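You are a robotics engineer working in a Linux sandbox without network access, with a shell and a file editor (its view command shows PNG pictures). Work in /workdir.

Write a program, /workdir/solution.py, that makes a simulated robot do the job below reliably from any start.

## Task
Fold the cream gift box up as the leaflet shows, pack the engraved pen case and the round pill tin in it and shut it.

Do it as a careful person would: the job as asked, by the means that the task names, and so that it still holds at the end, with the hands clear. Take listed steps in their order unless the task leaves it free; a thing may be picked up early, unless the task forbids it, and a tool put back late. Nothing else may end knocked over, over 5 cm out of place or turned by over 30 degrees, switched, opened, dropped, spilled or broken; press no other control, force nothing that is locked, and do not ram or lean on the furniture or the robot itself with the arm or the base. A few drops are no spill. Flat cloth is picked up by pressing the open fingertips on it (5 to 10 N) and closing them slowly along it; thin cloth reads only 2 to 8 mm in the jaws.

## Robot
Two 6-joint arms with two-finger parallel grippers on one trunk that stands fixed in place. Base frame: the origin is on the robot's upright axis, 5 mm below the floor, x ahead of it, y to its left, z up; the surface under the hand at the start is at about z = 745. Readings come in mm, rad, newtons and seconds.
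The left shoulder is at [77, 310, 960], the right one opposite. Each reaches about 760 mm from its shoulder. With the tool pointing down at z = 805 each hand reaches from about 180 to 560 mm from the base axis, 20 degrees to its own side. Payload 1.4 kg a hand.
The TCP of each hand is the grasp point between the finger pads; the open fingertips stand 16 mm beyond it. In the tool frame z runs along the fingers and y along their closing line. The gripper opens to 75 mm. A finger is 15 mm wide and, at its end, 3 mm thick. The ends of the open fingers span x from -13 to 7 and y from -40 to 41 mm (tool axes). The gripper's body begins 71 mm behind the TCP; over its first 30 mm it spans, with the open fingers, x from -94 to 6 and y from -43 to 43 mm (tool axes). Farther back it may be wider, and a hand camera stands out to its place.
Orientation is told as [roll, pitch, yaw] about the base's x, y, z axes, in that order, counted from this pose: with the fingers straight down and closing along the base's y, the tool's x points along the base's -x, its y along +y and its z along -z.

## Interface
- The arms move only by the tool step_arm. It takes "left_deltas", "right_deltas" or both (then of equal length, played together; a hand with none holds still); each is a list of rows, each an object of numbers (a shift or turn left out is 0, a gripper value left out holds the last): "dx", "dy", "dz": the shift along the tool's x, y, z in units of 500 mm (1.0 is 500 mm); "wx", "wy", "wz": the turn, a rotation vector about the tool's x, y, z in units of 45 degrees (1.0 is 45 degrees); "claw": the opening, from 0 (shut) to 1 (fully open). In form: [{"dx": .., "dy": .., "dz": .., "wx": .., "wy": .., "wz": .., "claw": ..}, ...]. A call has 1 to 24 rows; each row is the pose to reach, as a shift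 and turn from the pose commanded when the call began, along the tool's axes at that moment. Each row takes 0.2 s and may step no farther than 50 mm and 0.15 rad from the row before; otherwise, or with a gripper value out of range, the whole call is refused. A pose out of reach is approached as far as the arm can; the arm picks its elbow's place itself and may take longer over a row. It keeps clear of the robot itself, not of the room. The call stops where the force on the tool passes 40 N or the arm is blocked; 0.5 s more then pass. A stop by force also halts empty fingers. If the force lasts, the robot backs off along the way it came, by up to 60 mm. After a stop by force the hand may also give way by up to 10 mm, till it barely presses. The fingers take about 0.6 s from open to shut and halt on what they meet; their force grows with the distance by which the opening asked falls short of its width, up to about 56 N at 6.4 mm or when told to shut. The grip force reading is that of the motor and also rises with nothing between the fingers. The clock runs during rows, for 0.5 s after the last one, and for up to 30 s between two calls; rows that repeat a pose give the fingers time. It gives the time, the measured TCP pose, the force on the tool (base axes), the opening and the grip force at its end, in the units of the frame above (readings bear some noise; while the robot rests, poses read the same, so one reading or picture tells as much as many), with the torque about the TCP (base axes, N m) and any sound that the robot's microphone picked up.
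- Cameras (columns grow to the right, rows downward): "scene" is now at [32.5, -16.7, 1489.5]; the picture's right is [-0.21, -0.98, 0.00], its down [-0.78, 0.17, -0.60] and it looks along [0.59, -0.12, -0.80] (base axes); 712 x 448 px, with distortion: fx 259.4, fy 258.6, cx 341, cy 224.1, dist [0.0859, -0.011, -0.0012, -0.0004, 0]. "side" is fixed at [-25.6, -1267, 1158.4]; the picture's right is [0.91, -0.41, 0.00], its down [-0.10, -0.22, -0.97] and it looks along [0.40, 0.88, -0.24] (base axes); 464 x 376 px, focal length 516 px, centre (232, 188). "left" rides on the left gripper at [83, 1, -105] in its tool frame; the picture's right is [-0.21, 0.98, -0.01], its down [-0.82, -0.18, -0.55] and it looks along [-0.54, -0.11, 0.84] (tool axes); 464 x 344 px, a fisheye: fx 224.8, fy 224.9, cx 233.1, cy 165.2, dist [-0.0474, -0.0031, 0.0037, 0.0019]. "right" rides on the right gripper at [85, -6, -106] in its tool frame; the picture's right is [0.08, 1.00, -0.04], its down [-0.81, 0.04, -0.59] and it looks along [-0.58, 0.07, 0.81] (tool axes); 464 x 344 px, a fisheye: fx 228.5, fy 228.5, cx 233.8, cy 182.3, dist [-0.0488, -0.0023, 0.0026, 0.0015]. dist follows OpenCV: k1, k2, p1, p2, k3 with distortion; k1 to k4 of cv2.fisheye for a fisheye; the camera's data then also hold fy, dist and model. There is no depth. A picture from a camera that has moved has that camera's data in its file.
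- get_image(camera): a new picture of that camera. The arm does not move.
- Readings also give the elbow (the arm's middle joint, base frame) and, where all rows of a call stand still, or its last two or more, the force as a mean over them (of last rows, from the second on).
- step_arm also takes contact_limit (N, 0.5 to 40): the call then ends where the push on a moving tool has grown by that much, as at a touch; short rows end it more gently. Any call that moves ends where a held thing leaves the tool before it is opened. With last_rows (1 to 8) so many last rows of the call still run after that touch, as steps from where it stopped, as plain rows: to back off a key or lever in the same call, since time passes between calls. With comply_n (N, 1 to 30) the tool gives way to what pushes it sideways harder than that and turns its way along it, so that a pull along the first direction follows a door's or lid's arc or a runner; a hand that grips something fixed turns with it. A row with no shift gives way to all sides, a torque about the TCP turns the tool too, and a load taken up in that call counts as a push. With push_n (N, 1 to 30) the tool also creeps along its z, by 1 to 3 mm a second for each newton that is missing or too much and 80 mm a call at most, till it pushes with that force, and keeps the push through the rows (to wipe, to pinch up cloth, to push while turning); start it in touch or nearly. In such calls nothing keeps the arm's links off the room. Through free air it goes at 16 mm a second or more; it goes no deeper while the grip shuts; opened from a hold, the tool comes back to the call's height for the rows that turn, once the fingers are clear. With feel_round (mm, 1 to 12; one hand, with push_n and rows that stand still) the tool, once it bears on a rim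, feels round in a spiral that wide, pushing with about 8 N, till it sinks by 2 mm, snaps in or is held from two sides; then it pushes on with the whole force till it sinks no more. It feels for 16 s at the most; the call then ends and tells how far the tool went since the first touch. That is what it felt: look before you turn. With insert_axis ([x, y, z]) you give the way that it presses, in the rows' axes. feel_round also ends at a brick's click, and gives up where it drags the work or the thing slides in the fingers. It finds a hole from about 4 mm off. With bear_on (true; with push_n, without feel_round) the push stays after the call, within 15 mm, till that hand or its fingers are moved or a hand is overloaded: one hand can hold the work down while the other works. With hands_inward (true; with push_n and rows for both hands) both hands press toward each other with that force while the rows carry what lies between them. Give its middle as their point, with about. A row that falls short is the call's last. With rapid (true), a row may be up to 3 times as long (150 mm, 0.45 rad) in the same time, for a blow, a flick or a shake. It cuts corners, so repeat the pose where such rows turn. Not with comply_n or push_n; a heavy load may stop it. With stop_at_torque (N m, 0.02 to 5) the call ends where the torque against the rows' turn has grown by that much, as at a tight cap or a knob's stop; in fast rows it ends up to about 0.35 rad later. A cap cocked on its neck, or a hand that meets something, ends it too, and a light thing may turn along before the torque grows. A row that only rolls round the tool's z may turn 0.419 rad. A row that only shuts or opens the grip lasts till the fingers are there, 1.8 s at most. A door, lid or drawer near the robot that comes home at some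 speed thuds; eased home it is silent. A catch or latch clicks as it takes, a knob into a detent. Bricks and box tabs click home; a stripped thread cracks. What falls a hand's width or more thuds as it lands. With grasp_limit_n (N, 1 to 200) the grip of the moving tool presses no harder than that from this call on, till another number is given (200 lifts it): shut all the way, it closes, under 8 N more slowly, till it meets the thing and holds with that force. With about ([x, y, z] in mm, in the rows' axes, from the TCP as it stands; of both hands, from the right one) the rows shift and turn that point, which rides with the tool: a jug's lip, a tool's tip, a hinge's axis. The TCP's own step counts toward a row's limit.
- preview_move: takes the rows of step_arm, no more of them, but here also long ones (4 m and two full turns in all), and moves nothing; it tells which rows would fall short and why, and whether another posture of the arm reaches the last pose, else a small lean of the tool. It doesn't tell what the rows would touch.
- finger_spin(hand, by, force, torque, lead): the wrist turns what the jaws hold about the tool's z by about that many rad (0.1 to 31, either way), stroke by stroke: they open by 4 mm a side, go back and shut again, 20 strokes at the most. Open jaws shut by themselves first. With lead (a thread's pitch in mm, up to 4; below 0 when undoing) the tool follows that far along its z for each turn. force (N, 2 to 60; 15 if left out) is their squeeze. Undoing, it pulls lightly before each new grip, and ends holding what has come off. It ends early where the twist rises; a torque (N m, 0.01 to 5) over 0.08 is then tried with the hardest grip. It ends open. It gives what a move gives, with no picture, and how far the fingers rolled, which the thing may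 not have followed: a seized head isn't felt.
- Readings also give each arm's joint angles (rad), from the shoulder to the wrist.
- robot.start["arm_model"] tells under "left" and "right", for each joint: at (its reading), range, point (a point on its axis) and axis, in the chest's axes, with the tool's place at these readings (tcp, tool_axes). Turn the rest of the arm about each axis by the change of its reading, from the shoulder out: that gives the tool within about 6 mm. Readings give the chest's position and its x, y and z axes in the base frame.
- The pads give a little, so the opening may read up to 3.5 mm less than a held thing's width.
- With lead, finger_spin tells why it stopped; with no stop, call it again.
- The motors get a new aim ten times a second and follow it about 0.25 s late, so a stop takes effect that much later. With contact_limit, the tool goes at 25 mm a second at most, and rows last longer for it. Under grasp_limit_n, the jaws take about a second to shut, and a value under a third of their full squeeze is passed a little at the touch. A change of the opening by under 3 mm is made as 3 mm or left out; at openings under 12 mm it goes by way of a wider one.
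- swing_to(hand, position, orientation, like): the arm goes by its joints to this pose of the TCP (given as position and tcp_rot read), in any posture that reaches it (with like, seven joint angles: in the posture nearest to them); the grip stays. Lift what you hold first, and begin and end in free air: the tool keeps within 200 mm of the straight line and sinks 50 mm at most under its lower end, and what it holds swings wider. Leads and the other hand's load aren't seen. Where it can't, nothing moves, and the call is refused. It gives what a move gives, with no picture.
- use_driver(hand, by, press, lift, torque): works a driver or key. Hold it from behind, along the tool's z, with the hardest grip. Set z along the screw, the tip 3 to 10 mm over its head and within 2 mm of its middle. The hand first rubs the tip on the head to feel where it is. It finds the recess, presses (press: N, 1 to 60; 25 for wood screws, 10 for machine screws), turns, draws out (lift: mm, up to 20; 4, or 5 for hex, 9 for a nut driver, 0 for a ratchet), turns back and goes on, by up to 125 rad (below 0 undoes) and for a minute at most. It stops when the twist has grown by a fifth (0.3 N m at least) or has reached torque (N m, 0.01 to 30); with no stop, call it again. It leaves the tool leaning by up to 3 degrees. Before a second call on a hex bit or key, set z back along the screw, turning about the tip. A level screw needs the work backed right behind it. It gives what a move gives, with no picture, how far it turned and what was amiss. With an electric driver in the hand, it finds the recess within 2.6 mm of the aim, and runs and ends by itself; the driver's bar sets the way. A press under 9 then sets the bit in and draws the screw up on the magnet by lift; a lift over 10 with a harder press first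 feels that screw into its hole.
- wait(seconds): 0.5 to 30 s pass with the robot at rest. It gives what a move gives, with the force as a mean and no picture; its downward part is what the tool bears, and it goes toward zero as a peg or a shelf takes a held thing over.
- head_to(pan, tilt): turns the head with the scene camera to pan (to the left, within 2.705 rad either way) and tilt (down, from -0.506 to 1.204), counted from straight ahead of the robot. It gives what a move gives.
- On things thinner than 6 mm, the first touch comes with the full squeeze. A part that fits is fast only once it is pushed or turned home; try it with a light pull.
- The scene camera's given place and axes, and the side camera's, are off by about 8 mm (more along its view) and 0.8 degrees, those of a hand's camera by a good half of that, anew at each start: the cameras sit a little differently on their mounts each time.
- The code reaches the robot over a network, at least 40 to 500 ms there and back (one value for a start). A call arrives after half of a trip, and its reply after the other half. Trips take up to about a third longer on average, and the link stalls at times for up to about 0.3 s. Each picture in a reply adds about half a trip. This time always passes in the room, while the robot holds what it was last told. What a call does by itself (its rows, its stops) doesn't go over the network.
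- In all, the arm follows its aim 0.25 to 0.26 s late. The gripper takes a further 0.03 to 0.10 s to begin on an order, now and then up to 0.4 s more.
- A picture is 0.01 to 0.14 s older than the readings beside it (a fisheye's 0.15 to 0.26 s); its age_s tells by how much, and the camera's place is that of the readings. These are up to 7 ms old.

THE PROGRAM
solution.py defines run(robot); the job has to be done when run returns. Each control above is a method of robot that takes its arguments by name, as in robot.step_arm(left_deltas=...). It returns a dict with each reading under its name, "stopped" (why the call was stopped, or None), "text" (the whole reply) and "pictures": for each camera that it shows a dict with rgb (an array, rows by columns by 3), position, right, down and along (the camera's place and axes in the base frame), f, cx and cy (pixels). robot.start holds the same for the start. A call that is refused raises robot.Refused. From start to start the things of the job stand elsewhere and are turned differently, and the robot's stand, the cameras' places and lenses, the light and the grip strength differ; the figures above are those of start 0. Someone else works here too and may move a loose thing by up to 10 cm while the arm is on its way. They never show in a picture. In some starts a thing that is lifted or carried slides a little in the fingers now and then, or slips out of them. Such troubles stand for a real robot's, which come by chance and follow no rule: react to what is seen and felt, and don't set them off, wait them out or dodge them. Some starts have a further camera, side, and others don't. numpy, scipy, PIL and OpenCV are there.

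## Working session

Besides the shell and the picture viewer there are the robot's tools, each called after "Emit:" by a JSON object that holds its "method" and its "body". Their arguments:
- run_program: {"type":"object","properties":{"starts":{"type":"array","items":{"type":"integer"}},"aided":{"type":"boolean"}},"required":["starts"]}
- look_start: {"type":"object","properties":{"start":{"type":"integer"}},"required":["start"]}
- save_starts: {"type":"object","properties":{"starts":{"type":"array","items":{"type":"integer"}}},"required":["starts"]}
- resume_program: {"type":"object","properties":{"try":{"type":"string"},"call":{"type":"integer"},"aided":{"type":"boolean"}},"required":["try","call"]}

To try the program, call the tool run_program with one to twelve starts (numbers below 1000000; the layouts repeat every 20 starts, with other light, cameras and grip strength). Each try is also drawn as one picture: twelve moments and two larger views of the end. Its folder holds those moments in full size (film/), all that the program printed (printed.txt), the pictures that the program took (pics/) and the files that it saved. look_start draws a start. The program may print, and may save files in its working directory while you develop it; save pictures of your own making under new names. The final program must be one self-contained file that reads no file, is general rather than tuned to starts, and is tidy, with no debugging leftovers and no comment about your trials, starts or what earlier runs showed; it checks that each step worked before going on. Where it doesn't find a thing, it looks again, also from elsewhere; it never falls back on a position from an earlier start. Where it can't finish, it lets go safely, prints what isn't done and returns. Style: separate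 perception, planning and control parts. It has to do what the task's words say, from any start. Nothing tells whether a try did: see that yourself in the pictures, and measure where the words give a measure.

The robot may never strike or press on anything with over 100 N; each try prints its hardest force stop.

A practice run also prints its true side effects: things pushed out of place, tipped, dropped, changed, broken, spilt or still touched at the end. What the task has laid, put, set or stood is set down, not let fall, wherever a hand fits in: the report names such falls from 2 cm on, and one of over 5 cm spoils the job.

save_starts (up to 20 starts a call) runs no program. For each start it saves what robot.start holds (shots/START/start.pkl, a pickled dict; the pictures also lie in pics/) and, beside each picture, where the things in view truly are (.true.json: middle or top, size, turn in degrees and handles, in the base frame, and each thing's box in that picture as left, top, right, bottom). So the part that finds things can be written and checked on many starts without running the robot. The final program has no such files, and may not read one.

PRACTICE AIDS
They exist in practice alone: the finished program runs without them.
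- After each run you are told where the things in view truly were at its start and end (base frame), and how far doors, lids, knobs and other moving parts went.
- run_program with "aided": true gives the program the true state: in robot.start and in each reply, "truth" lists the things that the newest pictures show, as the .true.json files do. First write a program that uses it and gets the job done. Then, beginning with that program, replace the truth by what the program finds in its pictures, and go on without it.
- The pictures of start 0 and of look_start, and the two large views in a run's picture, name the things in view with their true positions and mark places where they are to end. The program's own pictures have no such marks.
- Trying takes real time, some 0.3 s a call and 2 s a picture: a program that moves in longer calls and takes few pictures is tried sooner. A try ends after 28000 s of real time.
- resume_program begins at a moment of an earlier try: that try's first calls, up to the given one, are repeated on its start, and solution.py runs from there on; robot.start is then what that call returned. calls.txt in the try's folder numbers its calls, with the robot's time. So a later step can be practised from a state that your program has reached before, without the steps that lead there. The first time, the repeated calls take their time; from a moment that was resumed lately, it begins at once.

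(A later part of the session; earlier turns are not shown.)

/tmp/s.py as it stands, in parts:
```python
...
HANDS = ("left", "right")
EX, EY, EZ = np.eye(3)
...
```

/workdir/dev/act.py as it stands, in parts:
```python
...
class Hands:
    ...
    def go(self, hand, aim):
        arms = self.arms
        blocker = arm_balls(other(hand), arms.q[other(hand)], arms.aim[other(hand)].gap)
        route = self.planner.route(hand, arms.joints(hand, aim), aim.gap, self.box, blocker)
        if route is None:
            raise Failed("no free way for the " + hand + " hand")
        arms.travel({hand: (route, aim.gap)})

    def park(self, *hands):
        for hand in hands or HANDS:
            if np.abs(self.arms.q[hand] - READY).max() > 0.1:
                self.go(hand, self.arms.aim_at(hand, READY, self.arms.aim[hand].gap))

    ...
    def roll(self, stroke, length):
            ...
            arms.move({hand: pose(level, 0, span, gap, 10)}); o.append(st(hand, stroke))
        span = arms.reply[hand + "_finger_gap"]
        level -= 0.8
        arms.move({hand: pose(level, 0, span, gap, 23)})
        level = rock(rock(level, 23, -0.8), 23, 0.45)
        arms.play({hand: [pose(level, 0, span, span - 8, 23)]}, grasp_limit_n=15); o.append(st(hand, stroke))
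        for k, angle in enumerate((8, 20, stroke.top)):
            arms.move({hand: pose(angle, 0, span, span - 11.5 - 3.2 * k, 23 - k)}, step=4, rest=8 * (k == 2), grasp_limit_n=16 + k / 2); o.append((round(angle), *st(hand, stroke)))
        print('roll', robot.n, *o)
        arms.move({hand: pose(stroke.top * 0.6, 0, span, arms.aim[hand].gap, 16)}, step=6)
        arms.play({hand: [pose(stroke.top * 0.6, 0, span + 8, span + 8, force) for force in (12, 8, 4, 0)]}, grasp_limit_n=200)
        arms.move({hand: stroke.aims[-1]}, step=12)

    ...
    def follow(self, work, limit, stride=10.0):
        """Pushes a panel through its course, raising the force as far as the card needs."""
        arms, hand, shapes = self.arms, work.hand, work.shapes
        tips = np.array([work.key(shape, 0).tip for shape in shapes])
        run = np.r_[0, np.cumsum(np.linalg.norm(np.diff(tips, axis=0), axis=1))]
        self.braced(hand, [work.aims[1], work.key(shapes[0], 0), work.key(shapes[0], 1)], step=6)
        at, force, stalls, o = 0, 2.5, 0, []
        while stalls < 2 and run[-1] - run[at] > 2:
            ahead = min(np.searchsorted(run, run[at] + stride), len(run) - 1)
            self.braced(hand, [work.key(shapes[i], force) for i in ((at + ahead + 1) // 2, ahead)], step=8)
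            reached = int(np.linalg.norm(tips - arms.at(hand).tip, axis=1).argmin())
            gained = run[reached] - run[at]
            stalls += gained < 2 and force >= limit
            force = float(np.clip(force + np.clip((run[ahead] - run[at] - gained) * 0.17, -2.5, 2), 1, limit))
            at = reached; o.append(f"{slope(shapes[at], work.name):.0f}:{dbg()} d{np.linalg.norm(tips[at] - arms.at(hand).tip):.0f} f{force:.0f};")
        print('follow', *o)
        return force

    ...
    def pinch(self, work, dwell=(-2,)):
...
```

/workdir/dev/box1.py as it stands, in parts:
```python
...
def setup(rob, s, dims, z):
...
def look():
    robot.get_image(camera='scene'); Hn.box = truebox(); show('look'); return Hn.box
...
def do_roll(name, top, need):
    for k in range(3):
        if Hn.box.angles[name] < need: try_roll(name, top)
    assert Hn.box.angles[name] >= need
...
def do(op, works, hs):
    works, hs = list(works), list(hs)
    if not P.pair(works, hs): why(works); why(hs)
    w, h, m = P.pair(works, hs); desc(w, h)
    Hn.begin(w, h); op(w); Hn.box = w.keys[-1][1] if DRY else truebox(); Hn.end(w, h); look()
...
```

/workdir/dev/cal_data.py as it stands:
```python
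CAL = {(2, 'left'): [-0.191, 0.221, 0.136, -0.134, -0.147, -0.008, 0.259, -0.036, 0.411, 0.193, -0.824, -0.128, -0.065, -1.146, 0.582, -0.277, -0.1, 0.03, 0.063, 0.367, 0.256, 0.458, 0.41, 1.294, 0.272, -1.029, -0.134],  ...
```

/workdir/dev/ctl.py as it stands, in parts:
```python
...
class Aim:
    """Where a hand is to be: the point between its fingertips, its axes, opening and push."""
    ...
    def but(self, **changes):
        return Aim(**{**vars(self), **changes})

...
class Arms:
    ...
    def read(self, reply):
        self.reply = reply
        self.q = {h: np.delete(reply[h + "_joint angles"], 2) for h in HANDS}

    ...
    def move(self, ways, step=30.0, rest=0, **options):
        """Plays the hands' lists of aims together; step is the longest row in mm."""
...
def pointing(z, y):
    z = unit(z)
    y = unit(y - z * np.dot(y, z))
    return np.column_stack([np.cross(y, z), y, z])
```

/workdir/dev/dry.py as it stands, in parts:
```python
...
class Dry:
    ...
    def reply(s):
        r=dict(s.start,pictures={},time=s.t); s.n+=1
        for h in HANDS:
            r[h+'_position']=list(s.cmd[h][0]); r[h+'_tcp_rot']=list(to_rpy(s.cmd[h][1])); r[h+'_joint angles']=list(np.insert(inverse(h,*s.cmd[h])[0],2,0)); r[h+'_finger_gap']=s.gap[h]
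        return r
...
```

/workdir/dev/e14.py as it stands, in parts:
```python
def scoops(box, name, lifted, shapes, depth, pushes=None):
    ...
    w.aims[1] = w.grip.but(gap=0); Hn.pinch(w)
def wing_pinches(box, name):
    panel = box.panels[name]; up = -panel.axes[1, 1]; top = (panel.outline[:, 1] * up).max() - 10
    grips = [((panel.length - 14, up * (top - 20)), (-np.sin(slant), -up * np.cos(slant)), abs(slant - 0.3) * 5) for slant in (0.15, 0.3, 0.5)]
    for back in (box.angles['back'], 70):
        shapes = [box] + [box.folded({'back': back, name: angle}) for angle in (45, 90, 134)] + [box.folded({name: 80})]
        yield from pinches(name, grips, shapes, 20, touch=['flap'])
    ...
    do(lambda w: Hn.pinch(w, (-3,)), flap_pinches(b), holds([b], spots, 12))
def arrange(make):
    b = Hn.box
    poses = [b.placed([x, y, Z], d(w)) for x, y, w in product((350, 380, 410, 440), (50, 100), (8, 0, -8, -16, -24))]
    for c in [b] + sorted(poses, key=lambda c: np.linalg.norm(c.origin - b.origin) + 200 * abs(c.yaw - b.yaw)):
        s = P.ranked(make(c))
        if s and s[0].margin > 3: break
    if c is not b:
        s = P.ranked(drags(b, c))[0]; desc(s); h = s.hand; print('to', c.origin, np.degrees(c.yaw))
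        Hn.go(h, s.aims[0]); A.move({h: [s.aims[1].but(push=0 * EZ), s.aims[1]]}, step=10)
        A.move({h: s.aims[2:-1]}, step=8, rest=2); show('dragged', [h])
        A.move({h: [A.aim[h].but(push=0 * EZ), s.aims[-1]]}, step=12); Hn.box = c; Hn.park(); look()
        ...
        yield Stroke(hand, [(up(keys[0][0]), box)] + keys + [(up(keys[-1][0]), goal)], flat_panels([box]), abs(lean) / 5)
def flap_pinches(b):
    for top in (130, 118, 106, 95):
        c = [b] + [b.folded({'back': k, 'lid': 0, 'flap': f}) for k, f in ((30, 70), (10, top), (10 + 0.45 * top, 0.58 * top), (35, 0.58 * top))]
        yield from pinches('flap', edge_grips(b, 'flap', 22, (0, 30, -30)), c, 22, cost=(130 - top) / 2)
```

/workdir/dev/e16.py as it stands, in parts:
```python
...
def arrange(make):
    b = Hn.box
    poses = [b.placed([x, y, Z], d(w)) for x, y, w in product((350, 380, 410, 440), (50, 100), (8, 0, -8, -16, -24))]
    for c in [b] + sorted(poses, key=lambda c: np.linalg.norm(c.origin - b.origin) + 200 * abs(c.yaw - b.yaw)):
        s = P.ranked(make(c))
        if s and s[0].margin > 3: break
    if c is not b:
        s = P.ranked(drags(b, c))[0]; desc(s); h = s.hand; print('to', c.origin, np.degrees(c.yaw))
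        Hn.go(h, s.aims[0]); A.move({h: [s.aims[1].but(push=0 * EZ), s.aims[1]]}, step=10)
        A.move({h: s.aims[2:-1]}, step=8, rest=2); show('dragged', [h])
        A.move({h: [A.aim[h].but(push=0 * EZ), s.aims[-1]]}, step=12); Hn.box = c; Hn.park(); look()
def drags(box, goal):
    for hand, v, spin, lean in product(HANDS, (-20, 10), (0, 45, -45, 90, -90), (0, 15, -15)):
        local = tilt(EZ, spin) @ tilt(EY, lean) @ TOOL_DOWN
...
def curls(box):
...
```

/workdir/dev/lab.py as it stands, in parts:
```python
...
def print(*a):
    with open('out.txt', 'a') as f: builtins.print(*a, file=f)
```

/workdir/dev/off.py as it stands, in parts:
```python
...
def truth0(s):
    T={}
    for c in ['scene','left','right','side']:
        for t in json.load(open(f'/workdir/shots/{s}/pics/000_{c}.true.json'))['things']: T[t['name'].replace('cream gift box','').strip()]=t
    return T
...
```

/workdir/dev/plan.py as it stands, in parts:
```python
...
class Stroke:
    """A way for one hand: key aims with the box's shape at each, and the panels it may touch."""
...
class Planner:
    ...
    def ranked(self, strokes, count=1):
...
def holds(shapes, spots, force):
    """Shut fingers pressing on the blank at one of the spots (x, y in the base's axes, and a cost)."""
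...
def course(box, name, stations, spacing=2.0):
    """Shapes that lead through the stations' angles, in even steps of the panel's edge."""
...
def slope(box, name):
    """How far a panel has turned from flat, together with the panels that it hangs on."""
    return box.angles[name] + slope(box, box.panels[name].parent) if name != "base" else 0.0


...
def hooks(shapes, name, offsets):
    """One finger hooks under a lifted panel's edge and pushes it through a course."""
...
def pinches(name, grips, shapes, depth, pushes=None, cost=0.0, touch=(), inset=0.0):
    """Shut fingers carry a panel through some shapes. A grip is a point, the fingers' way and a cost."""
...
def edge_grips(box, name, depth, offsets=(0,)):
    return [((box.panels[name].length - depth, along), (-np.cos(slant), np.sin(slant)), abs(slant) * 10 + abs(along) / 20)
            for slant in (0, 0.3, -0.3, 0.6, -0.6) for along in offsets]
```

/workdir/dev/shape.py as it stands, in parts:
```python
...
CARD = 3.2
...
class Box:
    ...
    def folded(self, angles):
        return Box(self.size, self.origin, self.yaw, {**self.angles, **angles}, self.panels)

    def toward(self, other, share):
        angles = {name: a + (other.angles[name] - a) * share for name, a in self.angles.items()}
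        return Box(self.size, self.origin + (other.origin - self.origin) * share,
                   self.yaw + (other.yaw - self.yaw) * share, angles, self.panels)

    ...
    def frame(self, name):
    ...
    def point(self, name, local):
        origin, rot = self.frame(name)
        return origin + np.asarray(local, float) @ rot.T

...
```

```bash
cd /workdir; cat dev/e17.py dev/e18.py dev/off.py dev/dry.py dev/fake.py dev/mont.py; ls runs; du -sh runs
```

```text
def scoops(box, name, lifted, shapes, depth, pushes=None):
    axes = flat_axes(box, name)
    for s in pinches(name, edge_grips(box, name, depth, (0, 30, -30)), [lifted] + shapes, depth, pushes):
        grip = s.aims[1]; up = lifted.frame(name)[1][:, 2]
        along = (grip.tip - lifted.frame(name)[0]) @ axes[:, 1]
        edge = box.point(name, [box.panels[name].length, along, 0]); edge[2] = box.origin[2] + 2.5 + 7 * abs(grip.rot[2, 0])
        low = [grip.but(tip=edge + axes[:, 0] * out + up * 14) for out in (12, -10)]
        mid = box.toward(lifted, 0.5)
        s.scoop = [low[0], low[0].but(push=-1.5 * EZ), low[1].but(push=-1.5 * EZ),
                   grip.but(tip=bearing(mid, name, along, -lifted.frame(name)[1][:, 0], depth) + up * 14), grip.moved(up * 12.4)]
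        s.keys = [(low[0].moved(40 * EZ), box), (low[1], box)] + s.keys[1:]; s.grip = grip
        s.aims = [a for a, _ in s.keys]
        yield s
def scoop(w):
    for a in w.scoop: A.move({w.hand: a}, step=7); show('sc', [w.hand])
    A.move({w.hand: w.grip.but(gap=8)}, step=5)
    w.aims[1] = w.grip.but(gap=0); Hn.pinch(w)

def run(rob):
    setup(rob, 2, (196, 163, 47), 738.6); b = Hn.box
    F = lambda *rows: [dict(zip(('front', 'top', 'inner'), r)) for r in rows]
    spots = [(0, v, (30 - v) / 20) for v in (30, 0, -30)]
    c = [b.folded(a) for a in F((20, 5, 16), (50, 5, 14), (84, 5, 14), (48, 0, 5))]
    do(scoop, scoops(b, 'inner', c[0], c[1:], 22, [f * s.frame('front')[1][:, 2] for f, s in zip((0, 1, 3, 0), c)]), holds([b, c[2]], spots, 20))
    b = Hn.box; depth = b.panels['inner'].length + 4.5
    c = [b.folded({'inner': 4})] + [b.folded(a) for a in F((35, 45, 4), (24, 110, 4), (36, 64, 4))]
    do(Hn.pinch, pinches('inner', edge_grips(b, 'inner', depth)[:1], c, depth, [f * s.frame('front')[1][:, 2] for f, s in zip((0, -5, -7, 0), c)], touch=['front']), holds(c[:1] + c[-2:], [(0, -104, 0)], 18))
    b = Hn.box; assert slope(b, 'inner') > 85
    c = course(b, 'inner', F((66, 68, 12), (74, 88, 30), (80, 92, 45)))
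    do(Hn.curl, curls(c), holds([b, c[-1]], spots, 15))
def curls(box):
    axes = flat_axes(box, "inner")
    F = lambda *a: box.folded(dict(zip(('front', 'top', 'inner'), a)))
    for hand, sign, cant in product(HANDS, (1, -1), (0, 15, -15)):
        def key(shape, spare, out=0.0, down=0.0, sign=sign, cant=cant):
            angle = slope(shape, "inner")
            tip = shape.point("inner", [box.size[2] - np.interp(angle, (210, 240), (7, 17)), 0, -CARD / 2 - np.interp(angle, (120, 180), (3, 0))])
            gap = min((shape.point("front", [box.size[2], 0, -CARD / 2]) - tip) @ axes[:, 0] + spare, 72)
            rot = axes @ tilt(EY, np.interp(angle, (110, 150, 200), (15, 5, 0))) @ tilt(EX, cant) @ pointing(-EZ, sign * EX)
            return Aim(tip + rot[:, 1] * sign * gap / 2, rot, gap, axes @ [out, 0, -down])
        ready = key(box, 30).moved(axes[:, 0] * 14); home = F(90, 75, 105)
        keys = [(ready.moved(EZ * 40), box), (ready, box)] + [(key(s, 20, 3, 12), s) for s in [F(72, 70, 58)]]
        keys += [(key(home, 0), home), (key(home, 0).but(gap=40).moved(EZ * 70), home)]
        yield Stroke(hand, keys, ("base", "front", "top", "inner"), abs(cant) / 5, key=key, F=F, home=home, box=box)
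def curl(w):
    h, F = w.hand, w.F; last = [w.box, 30, 0, 0]
    def to(shape, *to, n=6):
        Hn.braced(h, [w.key(last[0].toward(shape, k), *(np.array(last[1:]) * (1 - k) + np.array(to) * k)) for k in np.linspace(0, 1, n + 1)[1:]], step=6); last[:] = shape, *to; show('curl', [h])
    Hn.braced(h, [w.aims[1], w.key(w.box, 30)], step=8)
    to(F(58, 68, 15), 30, 0, 1); to(F(70, 84, 24), 20, 1.5, 3)
    for down in (2, 5, 8, 11, 14, 17):
        to(F(74, 70, 58), 14, 1 + down / 4, down, n=4 if down == 2 else 1)
        if A.at(h).tip[2] - A.aim[h].tip[2] < 3: break
    to(F(87, 86, 36), 0, 0, 3); to(F(88, 92, 60), 0, 0, 3)
    try: Hn.braced(h, [w.key(w.home, 0, 0, 3), w.key(w.home, 0, 0, 3).but(gap=5)], step=2, rest=3)
    except Stopped as e: print(e)
    show('shut', [h]); Hn.braced(h, [w.key(w.home, 0).but(gap=40)], rest=4); show('open', [h]); Hn.braced(h, w.aims[-1:], step=12)
def presses(box):
    for hand, sign in product(HANDS, (1, -1)):
        down = Aim(box.point('inner', [-CARD / 2, 0, 1]), box.rot @ pointing(-EZ, sign * EX), 70, box.rot @ [0, -3, -30])
        yield Stroke(hand, [(Aim(down.tip + 40 * EZ, down.rot, 70), box), (down, box)], ('front', 'top', 'inner', 'front ear+', 'front ear-'))
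run1 = run
def run(rob):
    global setup
    setup(rob, 2, (196, 163, 47), 738.6); b = Hn.box; setup = lambda *a: 0
    do(curl, curls(b), holds([b, b.folded(dict(front=85, top=80, inner=25))], [(0, v, (30 - v) / 20) for v in (30, 0, -30)], 15)); A.settle('left'); A.settle('right'); assert Hn.box.angles['inner'] > 80
    s = P.ranked(presses(Hn.box))[0]; desc(s); h = s.hand; Hn.go(h, s.aims[0]); A.move({h: s.aims[1].but(push=0 * EZ)}, step=8)
    for k in (0.2, 0.4, 0.55, 0.7, 0.85, 1): A.move({h: s.aims[1].but(push=s.aims[1].push * k)}, rest=1); show(30 * k, [h])
    A.move({h: [s.aims[1].but(push=0 * EZ), s.aims[0]]}); Hn.park(); look()
    run1(rob)
import pickle,glob,json,os,sys
for f in ('kin','cam','shape'): exec(open(f'/workdir/dev/{f}.py').read())
np.set_printoptions(precision=1,suppress=True,linewidth=200)
def load(run):
    d=sorted(glob.glob(f'/workdir/runs/{run}*'))[0]; out=[]
    with open(d+'/log.pkl','rb') as f:
        while True:
            try: out.append(pickle.load(f))
            except EOFError: break
    k=len(open(d+'/calls.txt').readlines())-out[-1][0]
    return [(e[0]+(k if k>3 else 0),*e[1:]) for e in out]
def truth0(s):
    T={}
    for c in ['scene','left','right','side']:
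        for t in json.load(open(f'/workdir/shots/{s}/pics/000_{c}.true.json'))['things']: T[t['name'].replace('cream gift box','').strip()]=t
    return T
def boxpose(T):
    P=np.array([T[k][f] for k in ('lid flap','lid','back wall','front wall','wall top','inner wall') if k in T for f in ('centre','pivot')]+[T['']['centre']])
    v=np.linalg.svd(P-P.mean(0))[2][0]; y=np.radians(T['']['yaw']+180)
    if v@[-np.sin(y),np.cos(y),0]<0: v=-v
    return np.array([*T['']['centre'][:2],(sum(T['']['foot_top_z'])+T['']['centre'][2])/3-1.6]),np.arctan2(-v[0],v[1])
def ortho(c,o,yaw,ur,vr,sc,z=3.2):
    U,V=np.meshgrid(np.arange(ur[1],ur[0],-1/sc),np.arange(vr[1],vr[0],-1/sc),indexing='ij')
    P=np.stack([U,V,U*0+z],-1)@turn(EZ,yaw).T+o
    px=c.project(P).astype(np.float32)
    return cv2.remap(c.rgb[...,::-1].copy(),px[...,0],px[...,1],cv2.INTER_CUBIC)
exec(open('/workdir/dev/cal_data.py').read())
def truecams(run,s):
    out=[]
    for n,name,kw,r,st in load(run):
        if 'left_position' in r: last=r
        if name=='get_image':
            h=kw['camera']; c=Camera(r['pictures'][h]); c.n=n; c.hand=h
            if h in HANDS and (s,h) in CAL:
                M=ArmModel(h);M.set(CAL[s,h]); q=np.delete(last[h+'_joint angles'],2)
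                p,R=M.pose(q,np.tanh((inverse(h,*st[0][h])[0]-q)/.004)); pn,Rn=forward(h,q)
                c.pos=p+R@(Rn.T@(c.pos-pn)+M.camera_shift); c.rot=R@M.camera_tilt@Rn.T@c.rot
            out.append(c)
    return out
"""Kinematic stand-in for the robot: catches crashes and unreachable rows."""
import sys,os,runpy
exec(open('/workdir/dev/off.py').read())
class Dry:
    class Refused(Exception): pass
    def __init__(s,n):
        s.start=pickle.load(open(f'/workdir/shots/{n}/start.pkl','rb')); s.start['truth']=list(truth0(n).values())
        s.cmd={h:(np.array(s.start[h+'_position']),from_rpy(s.start[h+'_tcp_rot'])) for h in HANDS}; s.gap={h:75 for h in HANDS}; s.n=0; s.t=0
    def reply(s):
        r=dict(s.start,pictures={},time=s.t); s.n+=1
        for h in HANDS:
            r[h+'_position']=list(s.cmd[h][0]); r[h+'_tcp_rot']=list(to_rpy(s.cmd[h][1])); r[h+'_joint angles']=list(np.insert(inverse(h,*s.cmd[h])[0],2,0)); r[h+'_finger_gap']=s.gap[h]
        return r
    def step_arm(s,**kw):
        for h in HANDS:
            rows=kw.get(h+'_deltas')
            if not rows: continue
            assert 1<=len(rows)<=24; p0,R0=s.cmd[h]; bad=None; n=len(rows)
            for w in rows:
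                p=p0+R0@[w.get(k,0)*500 for k in('dx','dy','dz')]; R=R0@from_rotvec(np.array([w.get(k,0) for k in('wx','wy','wz')])*np.pi/4)
                assert np.linalg.norm(p-s.cmd[h][0])<=50 and np.linalg.norm(rotvec(R.T@s.cmd[h][1]))<=.15
                if 'claw' in w: assert 0<=w['claw']<=1; s.gap[h]=75*w['claw']
                s.cmd[h]=(p,R); q,m=inverse(h,p,R)
                if m<3 or (q<JOINT_RANGE[:,0]).any() or (q>JOINT_RANGE[:,1]).any(): bad=(np.round(q,2).tolist(),round(m))
            if bad: print('UNREACHABLE call',s.n+1,h,bad)
        s.t+=n*.2+.7
        return s.reply()
    def swing_to(s,hand,position,orientation): s.cmd[hand]=(np.array(position),from_rpy(orientation)); return s.reply()
    def get_image(s,camera): s.n+=1; return dict(stopped=None,truth=s.start['truth'],pictures={camera:s.start['pictures'][camera]})
    def wait(s,seconds): return s.reply()
    def head_to(s,pan,tilt): return s.reply()
os.makedirs('/tmp/dry',exist_ok=True); os.chdir('/tmp/dry')
if os.path.exists('out.txt'): os.remove('out.txt')
r=Dry(int(sys.argv[1])); G=runpy.run_path(sys.argv[2] if len(sys.argv)>2 else '/workdir/solution.py')
if 'RESUME' in G: r.cmd=pickle.loads(G['RESUME'])[0]; r.start['truth']=G['RESUME_T']; r.start=r.reply()|{'pictures':r.start['pictures']}
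G['run'](r); print('dry ok',r.n,'calls',round(r.t),'s')
import runpy,sys,pickle,time
G=runpy.run_path('/workdir/solution.py'); globals().update({k:v for k,v in G.items() if k!='print'})
class R: start=pickle.load(open('/workdir/shots/2/start.pkl','rb'))
A=Arms(R); P=Planner(A)
import sys,cv2,numpy as np,glob
# mont.py run cols scale names...
run,cols,sc=sys.argv[1],int(sys.argv[2]),float(sys.argv[3])
d=sorted(glob.glob(f'/workdir/runs/{run}*'))[0]
fs=[]
for n in sys.argv[4:]:
    if ':' in n:
        pat,a,b=n.split(':'); fs+=sorted(glob.glob(f'{d}/pics/*{pat}*.png'))[int(a) if a else None:int(b) if b else None]
    else: fs+=sorted(glob.glob(f'{d}/pics/{n}*.png'))
ims=[]
for f in fs:
    im=cv2.imread(f)
    if 'left' in f or 'right' in f: im=im[::-1,::-1]
    if 'scene' in f: im=cv2.resize(im[100:358,170:518],(464,344),interpolation=cv2.INTER_CUBIC)
    if 'side' in f: im=cv2.resize(im[100:300,60:330],(464,344),interpolation=cv2.INTER_CUBIC)
    im=cv2.resize(im,None,fx=sc,fy=sc,interpolation=cv2.INTER_CUBIC)
    cv2.putText(im,f.split('/')[-1][:-4],(3,14),0,0.5,(0,255,255),1);ims.append(im)
while len(ims)%cols: ims.append(ims[0]*0)
cv2.imwrite('/tmp/a.png',np.vstack([np.hstack(ims[i:i+cols]) for i in range(0,len(ims),cols)]))
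003_start0
004_start0
005_start2
006_start2
007_start15
007_start2
008_start15
008_start2
009_start2
010_start2
011_start2
012_start2
013_start2
014_start2
015_start2
016_start2
017_start2
018_start2
019_start2
020_start2
021_start2
022_start2
023_start2
024_start2
025_start2
026_start2
027_start2
028_start2
029_start2
030_start2
031_start2
032_start2
033_start2
034_start2
035_start2
036_start2
037_start2
038_start2
039_start2
040_start2
041_start2
042_start2
043_start2
044_start2
045_start2
046_start2
047_start2
048_start2
049_start2
599M	runs
```

View /workdir/start0/pics/000_scene.png

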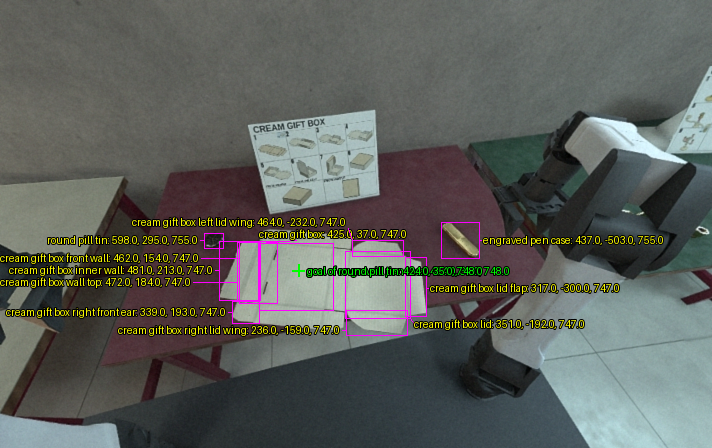

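```bash
cd /workdir; for r in 045 046 047 049; do echo == $r; sed -E 's/ +/ /g; s/\.0?([], ])/\1/g; s/\[ /[/g; s/\| l e/e/' runs/${r}_start2/out.txt | cut -c1-130 | head -12; done; cat dev/tr.py
```

```text
== 045
 plan left margin 21 front ear+ cost 0 tip [-0 147 51] z [0 -0.6 -0.8] x [-1 -0 0]
 plan right margin 20 back ear- cost 3 tip [-0 -30 3] z [0.3 0.3 -0.9] x [-0.8 0.6 0 ]
curl #302 inner=15 top=66 fe+=80 front=59 fe-=78 side+=76 side-=74 be+=75 be-=75 box=(394,83,740,5,0) e[-2.7 -1.7 1.2] f[1.3 -2.4 
curl #303 inner=13 top=56 fe+=106 front=89 fe-=110 e[-2.4 -4.6 14.3] f[4.4 -7.8 -9.7] g40.1/0
curl #304 inner=18 fe+=115 front=94 fe-=118 side+=80 side-=79 e[-2 -7.9 13.9] f[3.5 -5.6 -15.4] g34.0/1
curl #305 inner=20 top=65 front=92 side+=84 side-=83 e[-2.7 -11.2 20.7] f[5.1 -4.2 -20.7] g27.9/0
curl #306 inner=12 top=74 side+=86 side-=86 e[-1.5 -11.1 24.3] f[5.9 -4.2 -23.8] g20.7/0
shut #307 inner=14 top=93 fe+=89 front=75 fe-=92 side+=90 side-=90 e[-1.7 5.2 23.2] f[6.3 -5 -24.5] g5.8/2
open #308 inner=21 top=89 fe+=91 e[-1.2 15.4 24 ] f[7.3 -6.7 -23.5] g39.4/0
look #314 inner=15 top=58 fe+=82 front=52 fe-=79 side+=83 side-=79
 plan left margin 25 reach cost 0 tip [0 108 43] z [0 0 -1] x [0 1 0]
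6 #319 top=72 fe+=79 front=44 fe-=76 box=(395,71,740,5,0) e[-4 1 -4.8] f[-0.3 -0.7 -2.8] g69.7/0
== 046
 plan left margin 21 front ear+ cost 0 tip [-0 149 56] z [-0 -0.4 -0.9] x [-1 -0 0]
 plan right margin 20 back ear- cost 3 tip [-0 -30 3] z [0.3 0.3 -0.9] x [-0.8 0.6 0 ]
curl #302 inner=16 top=67 fe+=81 front=62 fe-=81 side+=76 side-=74 be+=75 be-=75 box=(394,83,740,5,0) e[-2.4 -3.2 1.1] f[0.8 -1.9 
curl #303 inner=18 fe+=109 front=84 fe-=113 side+=80 side-=78 e[-2.1 -13.4 7.9] f[1.4 -1.7 -5.7] g60.2/0
curl #304 inner=20 top=69 fe+=116 front=92 fe-=122 side+=86 side-=85 e[-2.5 -3.9 8.5] f[2.4 -4.7 -12.2] g35.0/2
curl #305 inner=23 top=72 fe+=105 fe-=120 side-=89 e[-2.2 -3 17 ] f[5 -5.5 -21.6] g28.2/6
curl #306 top=74 side+=88 e[-1.7 -1.9 21 ] f[5.8 -4.9 -23 ] g22.1/11
shut #307 inner=15 top=84 fe+=93 front=89 fe-=106 e[-0.7 -0.3 24.1] f[5.9 -4.3 -23.7] g4.8/4
open #308 inner=23 top=92 fe-=93 side+=90 e[-0 1.2 16.3] f[3.4 -2.5 -11.7] g39.8/0
look #314 inner=15 top=58 fe+=82 front=52 fe-=79 side+=83 side-=79
== 047
 plan left margin 25 reach cost 3 tip [-0 149 63] z [0.3 -0.2 -0.9] x [-1 -0.1 -0.2]
 plan right margin 20 back ear- cost 3 tip [-0 -30 3] z [0.3 0.3 -0.9] x [-0.8 0.6 0 ]
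curl #302 inner=16 top=68 fe+=79 front=57 fe-=78 side+=76 side-=74 be+=75 be-=75 box=(394,83,740,5,0) e[-0 3.1 -2 ] f[-0.4 -0.7 -0
curl #303 inner=21 top=77 fe+=100 front=75 fe-=106 side+=84 side-=83 e[0.5 -4.2 3.9] f[1.5 1.5 -8 ] g65.3/0
curl #304 inner=25 top=86 fe+=94 front=73 fe-=102 side+=90 side-=91 e[-0 0.7 9.4] f[4.8 -0.2 -15.8] g60.2/0
curl #305 inner=35 top=79 front=76 e[0.6 7.2 17.2] f[9.8 -5.9 -26 ] g35.4/16
curl #306 inner=59 top=60 fe+=89 front=80 side+=87 e[1.2 7.4 24.3] f[13.2 -7.2 -32.6] g26.5/27
shut #307 inner=125 top=0 fe+=92 front=91 side+=85 e[1.6 -0.2 27.4] f[13.3 -6.6 -34.7] g12.6/46
open #308 inner=100 top=40 fe+=89 front=86 fe-=89 side+=87 side-=87 e[3.5 -2.1 9 ] f[1.9 -0.2 -5.9] g39.8/0
look #314 inner=73 top=28 fe+=82 front=52 fe-=79 side+=83 side-=79
== 049
 plan left margin 19 front ear+ cost 0 tip [-0 144 71] z [-0 -0.3 -1 ] x [-1 -0 0]
 plan right margin 17 inner cost 0 tip [0 30 3] z [0.5 0.5 -0.7] x [-0.8 0.6 0 ]
curl #302 inner=16 top=68 fe+=78 front=55 fe-=77 side+=76 side-=74 be+=75 be-=75 box=(396,84,740,5,0) e[-0.8 4.4 -1.7] f[0.3 -0.9 
curl #303 inner=20 top=72 fe+=104 front=76 fe-=108 side+=80 side-=79 e[-0.2 -0.3 4.9] f[1.3 0.5 -8.2] g68.3/0
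curl #304 inner=22 top=86 fe-=110 side+=91 side-=91 e[-0.1 -3.3 5.5] f[1.4 1 -8 ] g58.5/0
curl #305 fe+=102 e[-0.4 -3.2 4.4] f[1.5 1.3 -11.3] g58.5/0
curl #306 inner=24 e[0.1 -1.2 4 ] f[1.3 1.9 -14.2] g58.5/1
curl #307 e[-0.4 -1.7 3.6] f[1.3 2.6 -17.1] g58.5/1
curl #308 inner=26 fe+=99 e[-0.8 -1.8 3 ] f[1.2 3.3 -19.8] g58.5/1
curl #309 inner=32 top=80 fe+=92 front=78 side+=89 e[-0.5 8.4 9.9] f[3.5 -4 -16.3] g45.6/10
curl #310 inner=71 top=46 fe+=89 front=83 side+=85 e[0.2 6.1 19.2] f[5.4 -4.6 -21.7] g28.2/22
shut #311 inner=119 top=-2 fe+=94 front=91 fe-=108 e[-0.4 -1.8 22.6] f[5.9 -4.1 -24 ] g17.7/59
exec(open('/workdir/dev/off.py').read())
run,h,n0,n1=sys.argv[1],sys.argv[2],int(sys.argv[3]),int(sys.argv[4])
for n,name,kw,r,st in load(run):
    if n0<=n<=n1:
        T={t['name'].replace('cream gift box','').strip():t for t in r.get('truth') or []}
        print(n,name,len(kw.get(h+'_deltas',[])),r.get(h+'_position'),r.get(h+'_finger_gap'),r.get(h+'_grip_force'),[T[k]['now'] for k in ('front wall','wall top','inner wall') if k in T],T.get('',{}).get('centre'),[l for l in r['text'].split('\n') if 'heard' in l],r['stopped'] or '')
```

```bash
cd /workdir; python3 - <<'E'
exec(open('dev/off.py').read())
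T=truth0(2)
for k in ('left side','left front ear','lid','wall top'): print(T[k])
E
sed -E 's/ +/ /g; s/\.0?([], ])/\1/g; s/\[ /[/g; s/\| l e/e/' runs/037_start2/out.txt | cut -c1-230 | sed -n '5,9p;17,25p'
```

```text
{'name': 'cream gift box left side', 'centre': [500.0, 136.0, 740.0], 'moves': 'turns', 'axis': [0.2, -0.98, 0.0], 'pivot': [477.0, 132.0, 740.0], 'now': 0.0, 'shut_open': [90.0, 0.0], 'box': [118, 222, 183, 264]}
{'name': 'cream gift box left front ear', 'centre': [478.0, 242.0, 740.0], 'handles': [[465.0, 263.0, 740.0]], 'moves': 'turns', 'axis': [0.98, 0.2, 0.0], 'pivot': [485.0, 213.0, 740.0], 'now': -0.0, 'shut_open': [90.0, 0.0], 'box': [104, 259, 141, 282]}
{'name': 'cream gift box lid', 'centre': [422.0, -89.0, 740.0], 'moves': 'turns', 'axis': [-0.98, -0.2, 0.0], 'pivot': [406.0, -14.0, 740.0], 'now': 0.0, 'shut_open': [90.0, 0.0], 'box': [197, 191, 305, 230]}
{'name': 'cream gift box wall top', 'centre': [354.0, 241.0, 740.0], 'moves': 'turns', 'axis': [0.98, 0.2, 0.0], 'pivot': [355.0, 238.0, 740.0], 'now': -0.0, 'shut_open': [90.0, 0.0], 'box': [127, 279, 247, 305]}
over #128 fe-=-2 be-=-2
look #135 side-=79
 plan left margin 25 reach cost 0 tip [100 126 28] z [-0.1 0 -1 ] x [0 1 -0]
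 plan right margin 25 reach cost 0 tip [0 -200 3] z [0 0.4 -0.9] x [-1 0.1 0 ]
pinch #140 fe+=-2 side+=87 e[-0.4 -1.5 -1.6] f[-0.7 0.3 1.6] g2.0/59
pinch #155 side-=87 e[-0.8 0.4 -2.5] f[-0.9 0.8 1.3] g2.0/59
turn #156 fe-=45 e[-1.1 0.4 -2.1] f[0.1 0.1 0.4] g2.0/59
turn #157 fe-=90 e[-1 1.2 -1.8] f[0.1 -0 0.7] g2.0/59
turn #158 fe-=134 box=(392,83,742,5,0) e[-1.2 1.8 -1 ] f[0.6 -0.6 -1.7] g2.0/59
turn #159 fe-=80 e[-0.9 0.8 -1.2] f[0.4 -0.4 -0.5] g2.0/59
look #164 fe-=76 side-=79 box=(392,83,740,5,0)
 plan right margin 7 reach cost 5 tip [100 -116 28] z [-0.1 0.5 -0.9] x [-0 -0.9 -0.5]
 plan left margin 25 reach cost 0 tip [-0 160 3] z [-0 -0.4 -0.9] x [-1 0.1 0 ]
pinch #170 side+=87 | r e[0.2 -0.2 -1.1] f[-0.3 -0.1 0.6] g2.0/59
```

```bash
cd /workdir; python3 - <<'E'
import re
s=open('dev/e14.py').read()
sc=s[:s.index('def wing_pinches')]; dr=s[s.index('def arrange'):s.index('def flap_pinches')]
open('dev/e19.py','w').write(sc.replace("; show('sc', [w.hand])","")+dr+'''
def ear_pinches(box, name, most):
    panel = box.panels[name]
    up = panel.axes[0, 1] * np.sign(panel.hinge[0])
    top = (panel.outline[:, 1] * up).max()
    grips = [((panel.length - 9, up * (top - 22)), (-np.sin(slant), -up * np.cos(slant)), abs(slant - 0.3) * 10) for slant in (0, 0.15, 0.3, 0.5)]
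    shapes = [box] + [box.folded({panel.parent: 87, name: angle}) for angle in (50, 105, most, 92)]
    return pinches(name, grips, shapes, 22)
def presses(box):
    for hand, sign in product(HANDS, (1, -1)):
        down = Aim(box.point('inner', [-CARD / 2, 0, 1]), box.rot @ pointing(-EZ, sign * EX), 70, box.rot @ [0, -3, -30])
        yield Stroke(hand, [(Aim(down.tip + 40 * EZ, down.rot, 70), box), (down, box)], ('front', 'top', 'inner', 'front ear+', 'front ear-'))
def do_wall(name, spots, most, b=None):
    b = b or Hn.box; c = course(b, name, [{name: 75}, {name: 130}, {name: most}])
    do(Hn.push, hooks(c, name, (20, -20, 50, -50)), holds([b, c[-1]], spots, 22))
_show = show
def show(t='', hs=()):
    if t not in ('turn', 'pinch') or max(x['now'] for x in robot.T.values() if 'now' in x) > 120: _show(t, hs)
def desc(*ss): print(' plan', *[(s.hand[0], round(s.margin), s.why) for s in ss])
def run(rob):
    setup(rob, 2, (196, 163, 47), 738.6); b = look()
    for n, s, most in (('side+', 1, 178), ('side-', -1, 167)):
        if Hn.box.angles[n] < 60: do_roll(n, 34, 9); do_wall(n, [(s * u, v, 0) for u in (0, -30) for v in (-35, 0, 35)], most)
    for n, most in (('front ear+', 155), ('front ear-', 160), ('back ear+', 150), ('back ear-', 165)):
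        if Hn.box.angles[n] < 60: do(Hn.pinch, ear_pinches(Hn.box, n, most), holds([Hn.box], [(0, -200, 0), (0, 160, 0)], 10))
    F = lambda *rows: [dict(zip(('front', 'top', 'inner'), r)) for r in rows]
    spots = [(0, v, (30 - v) / 20) for v in (30, 0, -30)]
    if Hn.box.angles['front'] < 25:
        do_roll('inner', 34, 9); b = Hn.box
        c = [b.folded(a) for a in F((20, 5, 16), (50, 5, 14), (88, 5, 14), (48, 0, 5))]
        do(scoop, scoops(b, 'inner', c[0], c[1:], 22, [f * s.frame('front')[1][:, 2] for f, s in zip((0, 1, 3, 0), c)]), holds([b, c[2]], spots, 20))
    if Hn.box.angles['top'] < 35:
        b = Hn.box; depth = b.panels['inner'].length + 4.5
        c = [b.folded({'inner': 4})] + [b.folded(a) for a in F((35, 45, 4), (24, 110, 4), (36, 64, 4))]
        do(Hn.pinch, pinches('inner', edge_grips(b, 'inner', depth)[:1], c, depth, [f * s.frame('front')[1][:, 2] for f, s in zip((0, -5, -7, 0), c)], touch=['front']), holds(c[:1] + c[-2:], [(0, -104, 0)], 18))
    b = Hn.box; assert slope(b, 'inner') > 85
    c = course(b, 'inner', F((72, 66, 13), (86, 80, 26), (86, 92, 45)))
    do(Hn.curl, curls(c), holds([b, c[-1]], spots, 15)); assert Hn.box.angles['inner'] > 80
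    s = P.ranked(presses(Hn.box))[0]; desc(s); h = s.hand; Hn.go(h, s.aims[0]); A.move({h: s.aims[1].but(push=0 * EZ)}, step=8)
    for k in (0.2, 0.4, 0.55, 0.7, 0.85, 1):
        A.move({h: s.aims[1].but(push=s.aims[1].push * k)}, rest=1); show(30 * k, [h])
        if 'click' in A.reply['text']: break
    A.move({h: [s.aims[1].but(push=0 * EZ), s.aims[0]]}); Hn.park(); look()
''')
s=open('dev/act.py').read()
s=s.replace("        print('follow', *o)\n","        if work.name == 'inner': print('follow', *o)\n").replace("print('roll', robot.n, *o)","print('roll', robot.n, *o[-2:])")
open('dev/act.py','w').write(s)
E
bash dev/mk e19 027 12; python3 dev/dry.py 2; grep -E 'plan|why' /tmp/dry/out.txt
```

```text
 plan ('l', 18, 'reach')
 plan ('l', 14, 'front ear+') ('r', 25, 'reach')
 plan ('l', 23, 'sent deck')
 plan ('l', 17, 'deck') ('r', 14, 'back ear+')
 plan ('l', 25, 'reach') ('r', 25, 'reach')
 plan ('l', 25, 'reach') ('r', 25, 'reach')
why right -21 reach reach [-5, 7, 36, 20, -21, 28, 21] room [(74, 'deck'), (35, 'back'), (36, 'back'), (37, 'base'), (34, 'base'), (37, 'base'), (84, 'base')] [ 66 144  23 149 170 161]
why right -26 reach reach [22, 31, 93, 58, -26, 76, 76] room [(78, 'wing+'), (34, 'back'), (36, 'back'), (37, 'base'), (33, 'base'), (37, 'base'), (83, 'base')] [ 72 144  23 151 185 166]
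why right -34 reach reach [-34, -19, -19, -19, -18, -19, -34] room [(72, 'deck'), (35, 'back'), (35, 'back'), (35, 'base'), (35, 'base'), (35, 'base'), (72, 'deck')] [ 61 136  23 156 156  54]
why left 25 reach reach [48, 45] room [(77, 'side+'), (33, 'back ear+')] [ 72 123  99  71 132  75]
why left 25 reach reach [54, 53] room [(106, 'side+'), (58, 'table')] [ 83 117 104  69 129 -68]
why left 25 reach reach [126, 124] room [(89, 'side+'), (47, 'back ear+')] [ 77 101 146  35 153 138]Traceback (most recent call last):
  File "/workdir/dev/dry.py", line 36, in <module>
    G['run'](r); print('dry ok',r.n,'calls',round(r.t),'s')
    ~~~~~~~~^^^
  File "/workdir/solution.py", line 959, in run
    if Hn.box.angles[n] < 60: do(Hn.pinch, ear_pinches(Hn.box, n, most), holds([Hn.box], [(0, -200, 0), (0, 160, 0)], 10))
                              ~~^^^^^^^^^^^^^^^^^^^^^^^^^^^^^^^^^^^^^^^^^^^^^^^^^^^^^^^^^^^^^^^^^^^^^^^^^^^^^^^^^^^^^^^^^^
  File "/workdir/solution.py", line 890, in do
    w, h, m = P.pair(works, hs); desc(w, h)
    ^^^^^^^
TypeError: cannot unpack non-iterable NoneType object
```

```bash
cd /workdir; python3 - <<'E'
s=open('dev/e19.py').read()
s=s.replace("if Hn.box.angles[n] < 60: do(Hn.pinch, ear","if Hn.box.angles[n] < 60: arrange(lambda b: ear_pinches(b, n, most)); do(Hn.pinch, ear")
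s=s.replace("(350, 380, 410, 440), (50, 100)","(335, 350, 365, 380, 410), (0, 50, 100)")
open('dev/e19.py','w').write(s)
E
bash dev/mk e19 027 12; python3 dev/dry.py 2 2>&1 | tail -3; grep -E 'plan|why|^to' /tmp/dry/out.txt | tail -n +7 | cut -c1-100
```

```text
    w, h, m = P.pair(works, hs); desc(w, h)
    ^^^^^^^
TypeError: cannot unpack non-iterable NoneType object
 plan ('l', 25, 'reach')
to [380.   50.  738.6] 8.0
 plan ('r', 11, 'reach') ('l', 25, 'reach')
 plan ('r', 22, 'front ear-') ('l', 25, 'reach')
 plan ('l', 17, 'side+')
 plan ('l', 25, 'reach') ('r', 24, 'back ear-')
why left -2 reach reach [169, 172, 177, -2, 123, 69] room [(90, 'deck'), (30, 'inner'), (31, 'inner'
why left 25 reach reach [139, 141, 141, 141] room [(54, 'back ear+'), (40, 'back ear+'), (40, 'back 
why left 25 reach reach [174, 169, 169, 169] room [(47, 'back ear-'), (31, 'side-'), (31, 'side-'), 
why right 25 reach reach [185, 206, 206, 206] room [(63, 'back ear-'), (45, 'back ear+'), (45, 'back
```

```bash
cd /workdir; python3 - <<'E'
s=open('dev/e19.py').read()
old=s[s.index("        b = Hn.box; depth = b.panels"):s.index("    b = Hn.box; assert slope")]
new='''        def tops(b):
            depth = b.panels['inner'].length + 4.5
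            c = [b.folded({'inner': 4})] + [b.folded(a) for a in F((35, 45, 4), (24, 110, 4), (36, 64, 4))]
            return pinches('inner', edge_grips(b, 'inner', depth)[:1], c, depth, [f * s.frame('front')[1][:, 2] for f, s in zip((0, -5, -7, 0), c)], touch=['front'])
        arrange(tops); do(Hn.pinch, tops(Hn.box), holds([Hn.box], [(0, -104, 0)], 18))
'''
open('dev/e19.py','w').write(s.replace(old,new))
E
bash dev/mk e19 027 12; python3 dev/dry.py 2 2>&1 | tail -3; grep -E 'plan|why|^to' /tmp/dry/out.txt | tail -n +13 | cut -c1-100
```

```text
dry ok 285 calls 687 s
 plan ('l', 25, 'reach')
to [365.   50.  738.6] 8.0
 plan ('l', 7, 'reach') ('r', 25, 'reach')
 plan ('l', 25, 'reach') ('r', 24, 'back ear-')
 plan ('l', 25, 'reach')
```

Emit:
{"method": "resume_program", "body": {"try": "027_start2", "call": 12, "aided": true}}

```text
start 2: the program crashed; ended at 563 s after 188 calls; force stops 1, the hardest at 40 N; side effects: none; picture: runs/050_start2/film.png
truly, at the start (base frame, mm): cream gift box middle [381.0, 112.0, 740.0], turned -168.0 degrees; engraved pen case middle [459.0, -290.0, 749.0], turned 173.0 degrees; cream gift box inside top [381.0, 110.0, 742.0], turned -168.0 degrees; round pill tin middle [393.0, 386.0, 748.0], turned 4.0 degrees; cream gift box wall top middle [354.0, 241.0, 740.0], turned to -0.0 degrees (shut 90.0, open 0.0); cream gift box front wall middle [360.0, 215.0, 740.0], turned to -0.0 degrees (shut 90.0, open 0.0); cream gift box inner wall middle [349.0, 267.0, 740.0], turned to 0.0 degrees (shut 90.0, open 0.0); cream gift box left front ear middle [478.0, 242.0, 740.0], turned to -0.0 degrees (shut 90.0, open 0.0); cream gift box right front ear middle [240.0, 193.0, 740.0], turned to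 -0.0 degrees (shut 90.0, open 0.0); cream gift box left side middle [500.0, 136.0, 740.0], turned to 0.0 degrees (shut 90.0, open 0.0); cream gift box right side middle [262.0, 88.0, 740.0], turned to 0.0 degrees (shut 90.0, open 0.0); cream gift box back wall middle [402.0, 9.0, 740.0], turned to -0.0 degrees (shut 90.0, open 0.0); cream gift box left back ear middle [521.0, 34.0, 740.0], turned to 0.0 degrees (shut 90.0, open 0.0); cream gift box right back ear middle [283.0, -15.0, 740.0], turned to 0.0 degrees (shut 90.0, open 0.0); cream gift box lid flap middle [441.0, -182.0, 740.0], turned to 0.0 degrees (shut 90.0, open 0.0); cream gift box lid middle [422.0, -89.0, 740.0], turned to 0.0 degrees (shut 90.0, open 0.0)
truly, at the end (base frame, mm): cream gift box middle [378.0, 67.0, 740.0], turned -174.0 degrees; engraved pen case middle [459.0, -290.0, 749.0], turned 173.0 degrees; cream gift box inside top [378.0, 66.0, 742.0], turned -174.0 degrees; round pill tin middle [393.0, 386.0, 748.0], turned 4.0 degrees; cream gift box lid flap middle [407.0, -232.0, 740.0], turned to 0.0 degrees (shut 90.0, open 0.0); cream gift box inner wall middle [363.0, 225.0, 740.0], turned to -0.0 degrees (shut 90.0, open 0.0); cream gift box wall top middle [365.0, 198.0, 740.0], turned to 0.0 degrees (shut 90.0, open 0.0); cream gift box left front ear middle [442.0, 152.0, 767.0], turned to 89.2 degrees (shut 90.0, open 0.0)
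truly, parts that move: cream gift box wall top turns from 90 (shut) to 0 (open) degrees: -0 at the start, -0 to -0 on the way, 0 at the end; cream gift box front wall turns from 90 (shut) to 0 (open) degrees: -0 at the start, -0 to 0.1 on the way, 0.1 at the end; cream gift box inner wall turns from 90 (shut) to 0 (open) degrees: 0 at the start, 0 to 0 on the way, -0 at the end; cream gift box left front ear turns from 90 (shut) to 0 (open) degrees: -0 at the start, -8.7 to 154.5 on the way, 89.2 at the end; cream gift box right front ear turns from 90 (shut) to 0 (open) degrees: -0 at the start, -9.7 to 160.2 on the way, 92 at the end; cream gift box left side turns from 90 (shut) to 0 (open) degrees: 0 at the start, 0 to 138.6 on the way, 81.8 at the end; cream gift box right side turns from 90 (shut) to 0 (open) degrees: 0 at the start, 0 to 139.1 on the way, 82.9 at the end; cream gift box back wall turns from 90 (shut) to 0 (open) degrees: -0 at the start, -0.3 to 0.2 on the way, 0 at the end
Traceback (most recent call last):
  File "solution.py", line 959, in run
    if Hn.box.angles[n] < 60: arrange(lambda b: ear_pinches(b, n, most)); do(Hn.pinch, ear_pinches(Hn.box, n, most), holds([Hn.box], [(0, -200, 0), (0, 160, 0)], 10))
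                                                                          ~~^^^^^^^^^^^^^^^^^^^^^^^^^^^^^^^^^^^^^^^^^^^^^^^^^^^^^^^^^^^^^^^^^^^^^^^^^^^^^^^^^^^^^^^^^^
  File "solution.py", line 890, in do
    w, h, m = P.pair(works, hs); desc(w, h)
    ^^^^^^^
TypeError: cannot unpack non-iterable NoneType object
```

```bash
cd /workdir; bash dev/out | cut -c1-200 | grep -v plan
```

```text
== 050_start2
look #13 box=(390,77,740,6,0)
roll 29 (20, 22.4, 0) (34, 22.4, 0)
look #35 
51 stopped in row 3 (left hand): -3.1:0 -2.2:1.2 (51.3, 0) (49, 2) (46.2, 3, 'box=(386,76,740,6,0)') (42.5, 1) (39.8, 2, 'box=(384,75,740,6,0)') -3.0:0.8 -3.8:0.7 -4.6:-0 -4.6:-0 -4.2:1 (39.4, 15) (8,
look #56 side+=0
roll 71 (20, 43.2, 16, 'side+=23') (34, 42.8, 14, 'side+=37')
look #77 side+=15
over #103 
look #110 fe+=-1 side+=82 be+=-1
roll 124 (20, 41.5, 14, 'side-=23') (34, 41.5, 13, 'side-=37')
look #130 side-=14 box=(384,77,740,6,0)
over #156 fe-=-10 be-=-10
look #163 fe-=-1 side-=83 be-=-1
turn #172 fe+=154 side+=87 | l e[-0.2 3.9 -1.4] f[0.1 -0.7 0 ] g2.0/58
look #178 fe+=89 side+=82
turn #188 fe-=160 side-=87 | l e[-0.8 2.1 -1.2] f[0.3 -0.6 -0.3] g2.0/59
look #194 fe-=92 side-=83
to [365 50 738.6] 8.0
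dragged #197 box=(379,68,740,6,0) | l e[-0.5 0.5 -3 ] f[-1.5 -0.8 -6.1] g74.5/0
look #200 
why right -2 reach reach [3, 17, 116, 82, -2, 100, 99] room [(76, 'wing+'), (35, 'back'), (36, 'back'), (37, 'base'), (35, 'base'), (37, 'base'), (83, 'base')] [72 136 37 144 185 167]
why right -14 reach reach [32, 44, 193, 131, -14, 162, 172] room [(70, 'wing+'), (33, 'back'), (36, 'back'), (37, 'base'), (34, 'base'), (37, 'base'), (77, 'side-')] [79 145 23 156 204 175]
why right -21 reach reach [-21, -5, 60, 44, 3, 52, 44] room [(73, 'deck'), (36, 'back'), (36, 'back'), (37, 'base'), (36, 'base'), (37, 'base'), (84, 'base')] [53 136 23 159 139 -115]
why left 25 reach reach [54, 51] room [(78, 'side+'), (35, 'back ear+')] [75 122 103 68 133 78]
why left 25 reach reach [57, 55] room [(110, 'side+'), (58, 'table')] [86 116 106 67 130 -65]
why left 25 reach reach [119, 118] room [(92, 'side+'), (51, 'back ear+')] [81 100 147 34 155 141]
```

```bash
cd /workdir; python3 - <<'E'
s=open('dev/e19.py').read()
old=s[s.index("    if c is not b:"):s.index("def ear_pinches")]
new='''    if c is not b:
        s = P.ranked(carries(b, c))[0]; desc(s); print('to', c.origin, np.degrees(c.yaw))
        Hn.go(s.hand, s.aims[0]); Hn.pinch(s, ()); Hn.box = c; Hn.park(); look()
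def carries(box, goal):
    for name in ('side+', 'side-'):
        yield from pinches(name, edge_grips(box, name, 22, (0, 35, -35)), [box.toward(goal, k) for k in (0, 0.5, 1)], 22)
'''
s=s.replace(old,new).replace("if s and s[0].margin > 3: break","if s and s[0].margin > (3 if c is b else 10): break").replace("('back ear+', 150), ('back ear-', 165)","('back ear+', 155), ('back ear-', 157)")
open('dev/e19.py','w').write(s)
E
bash dev/mk e19 050 200; python3 dev/dry.py 2 2>&1 | tail -3; grep -E 'why|^to' /tmp/dry/out.txt | cut -c1-100
```

```text
dry ok 146 calls 358 s
to [365.   50.  738.6] 8.0
```

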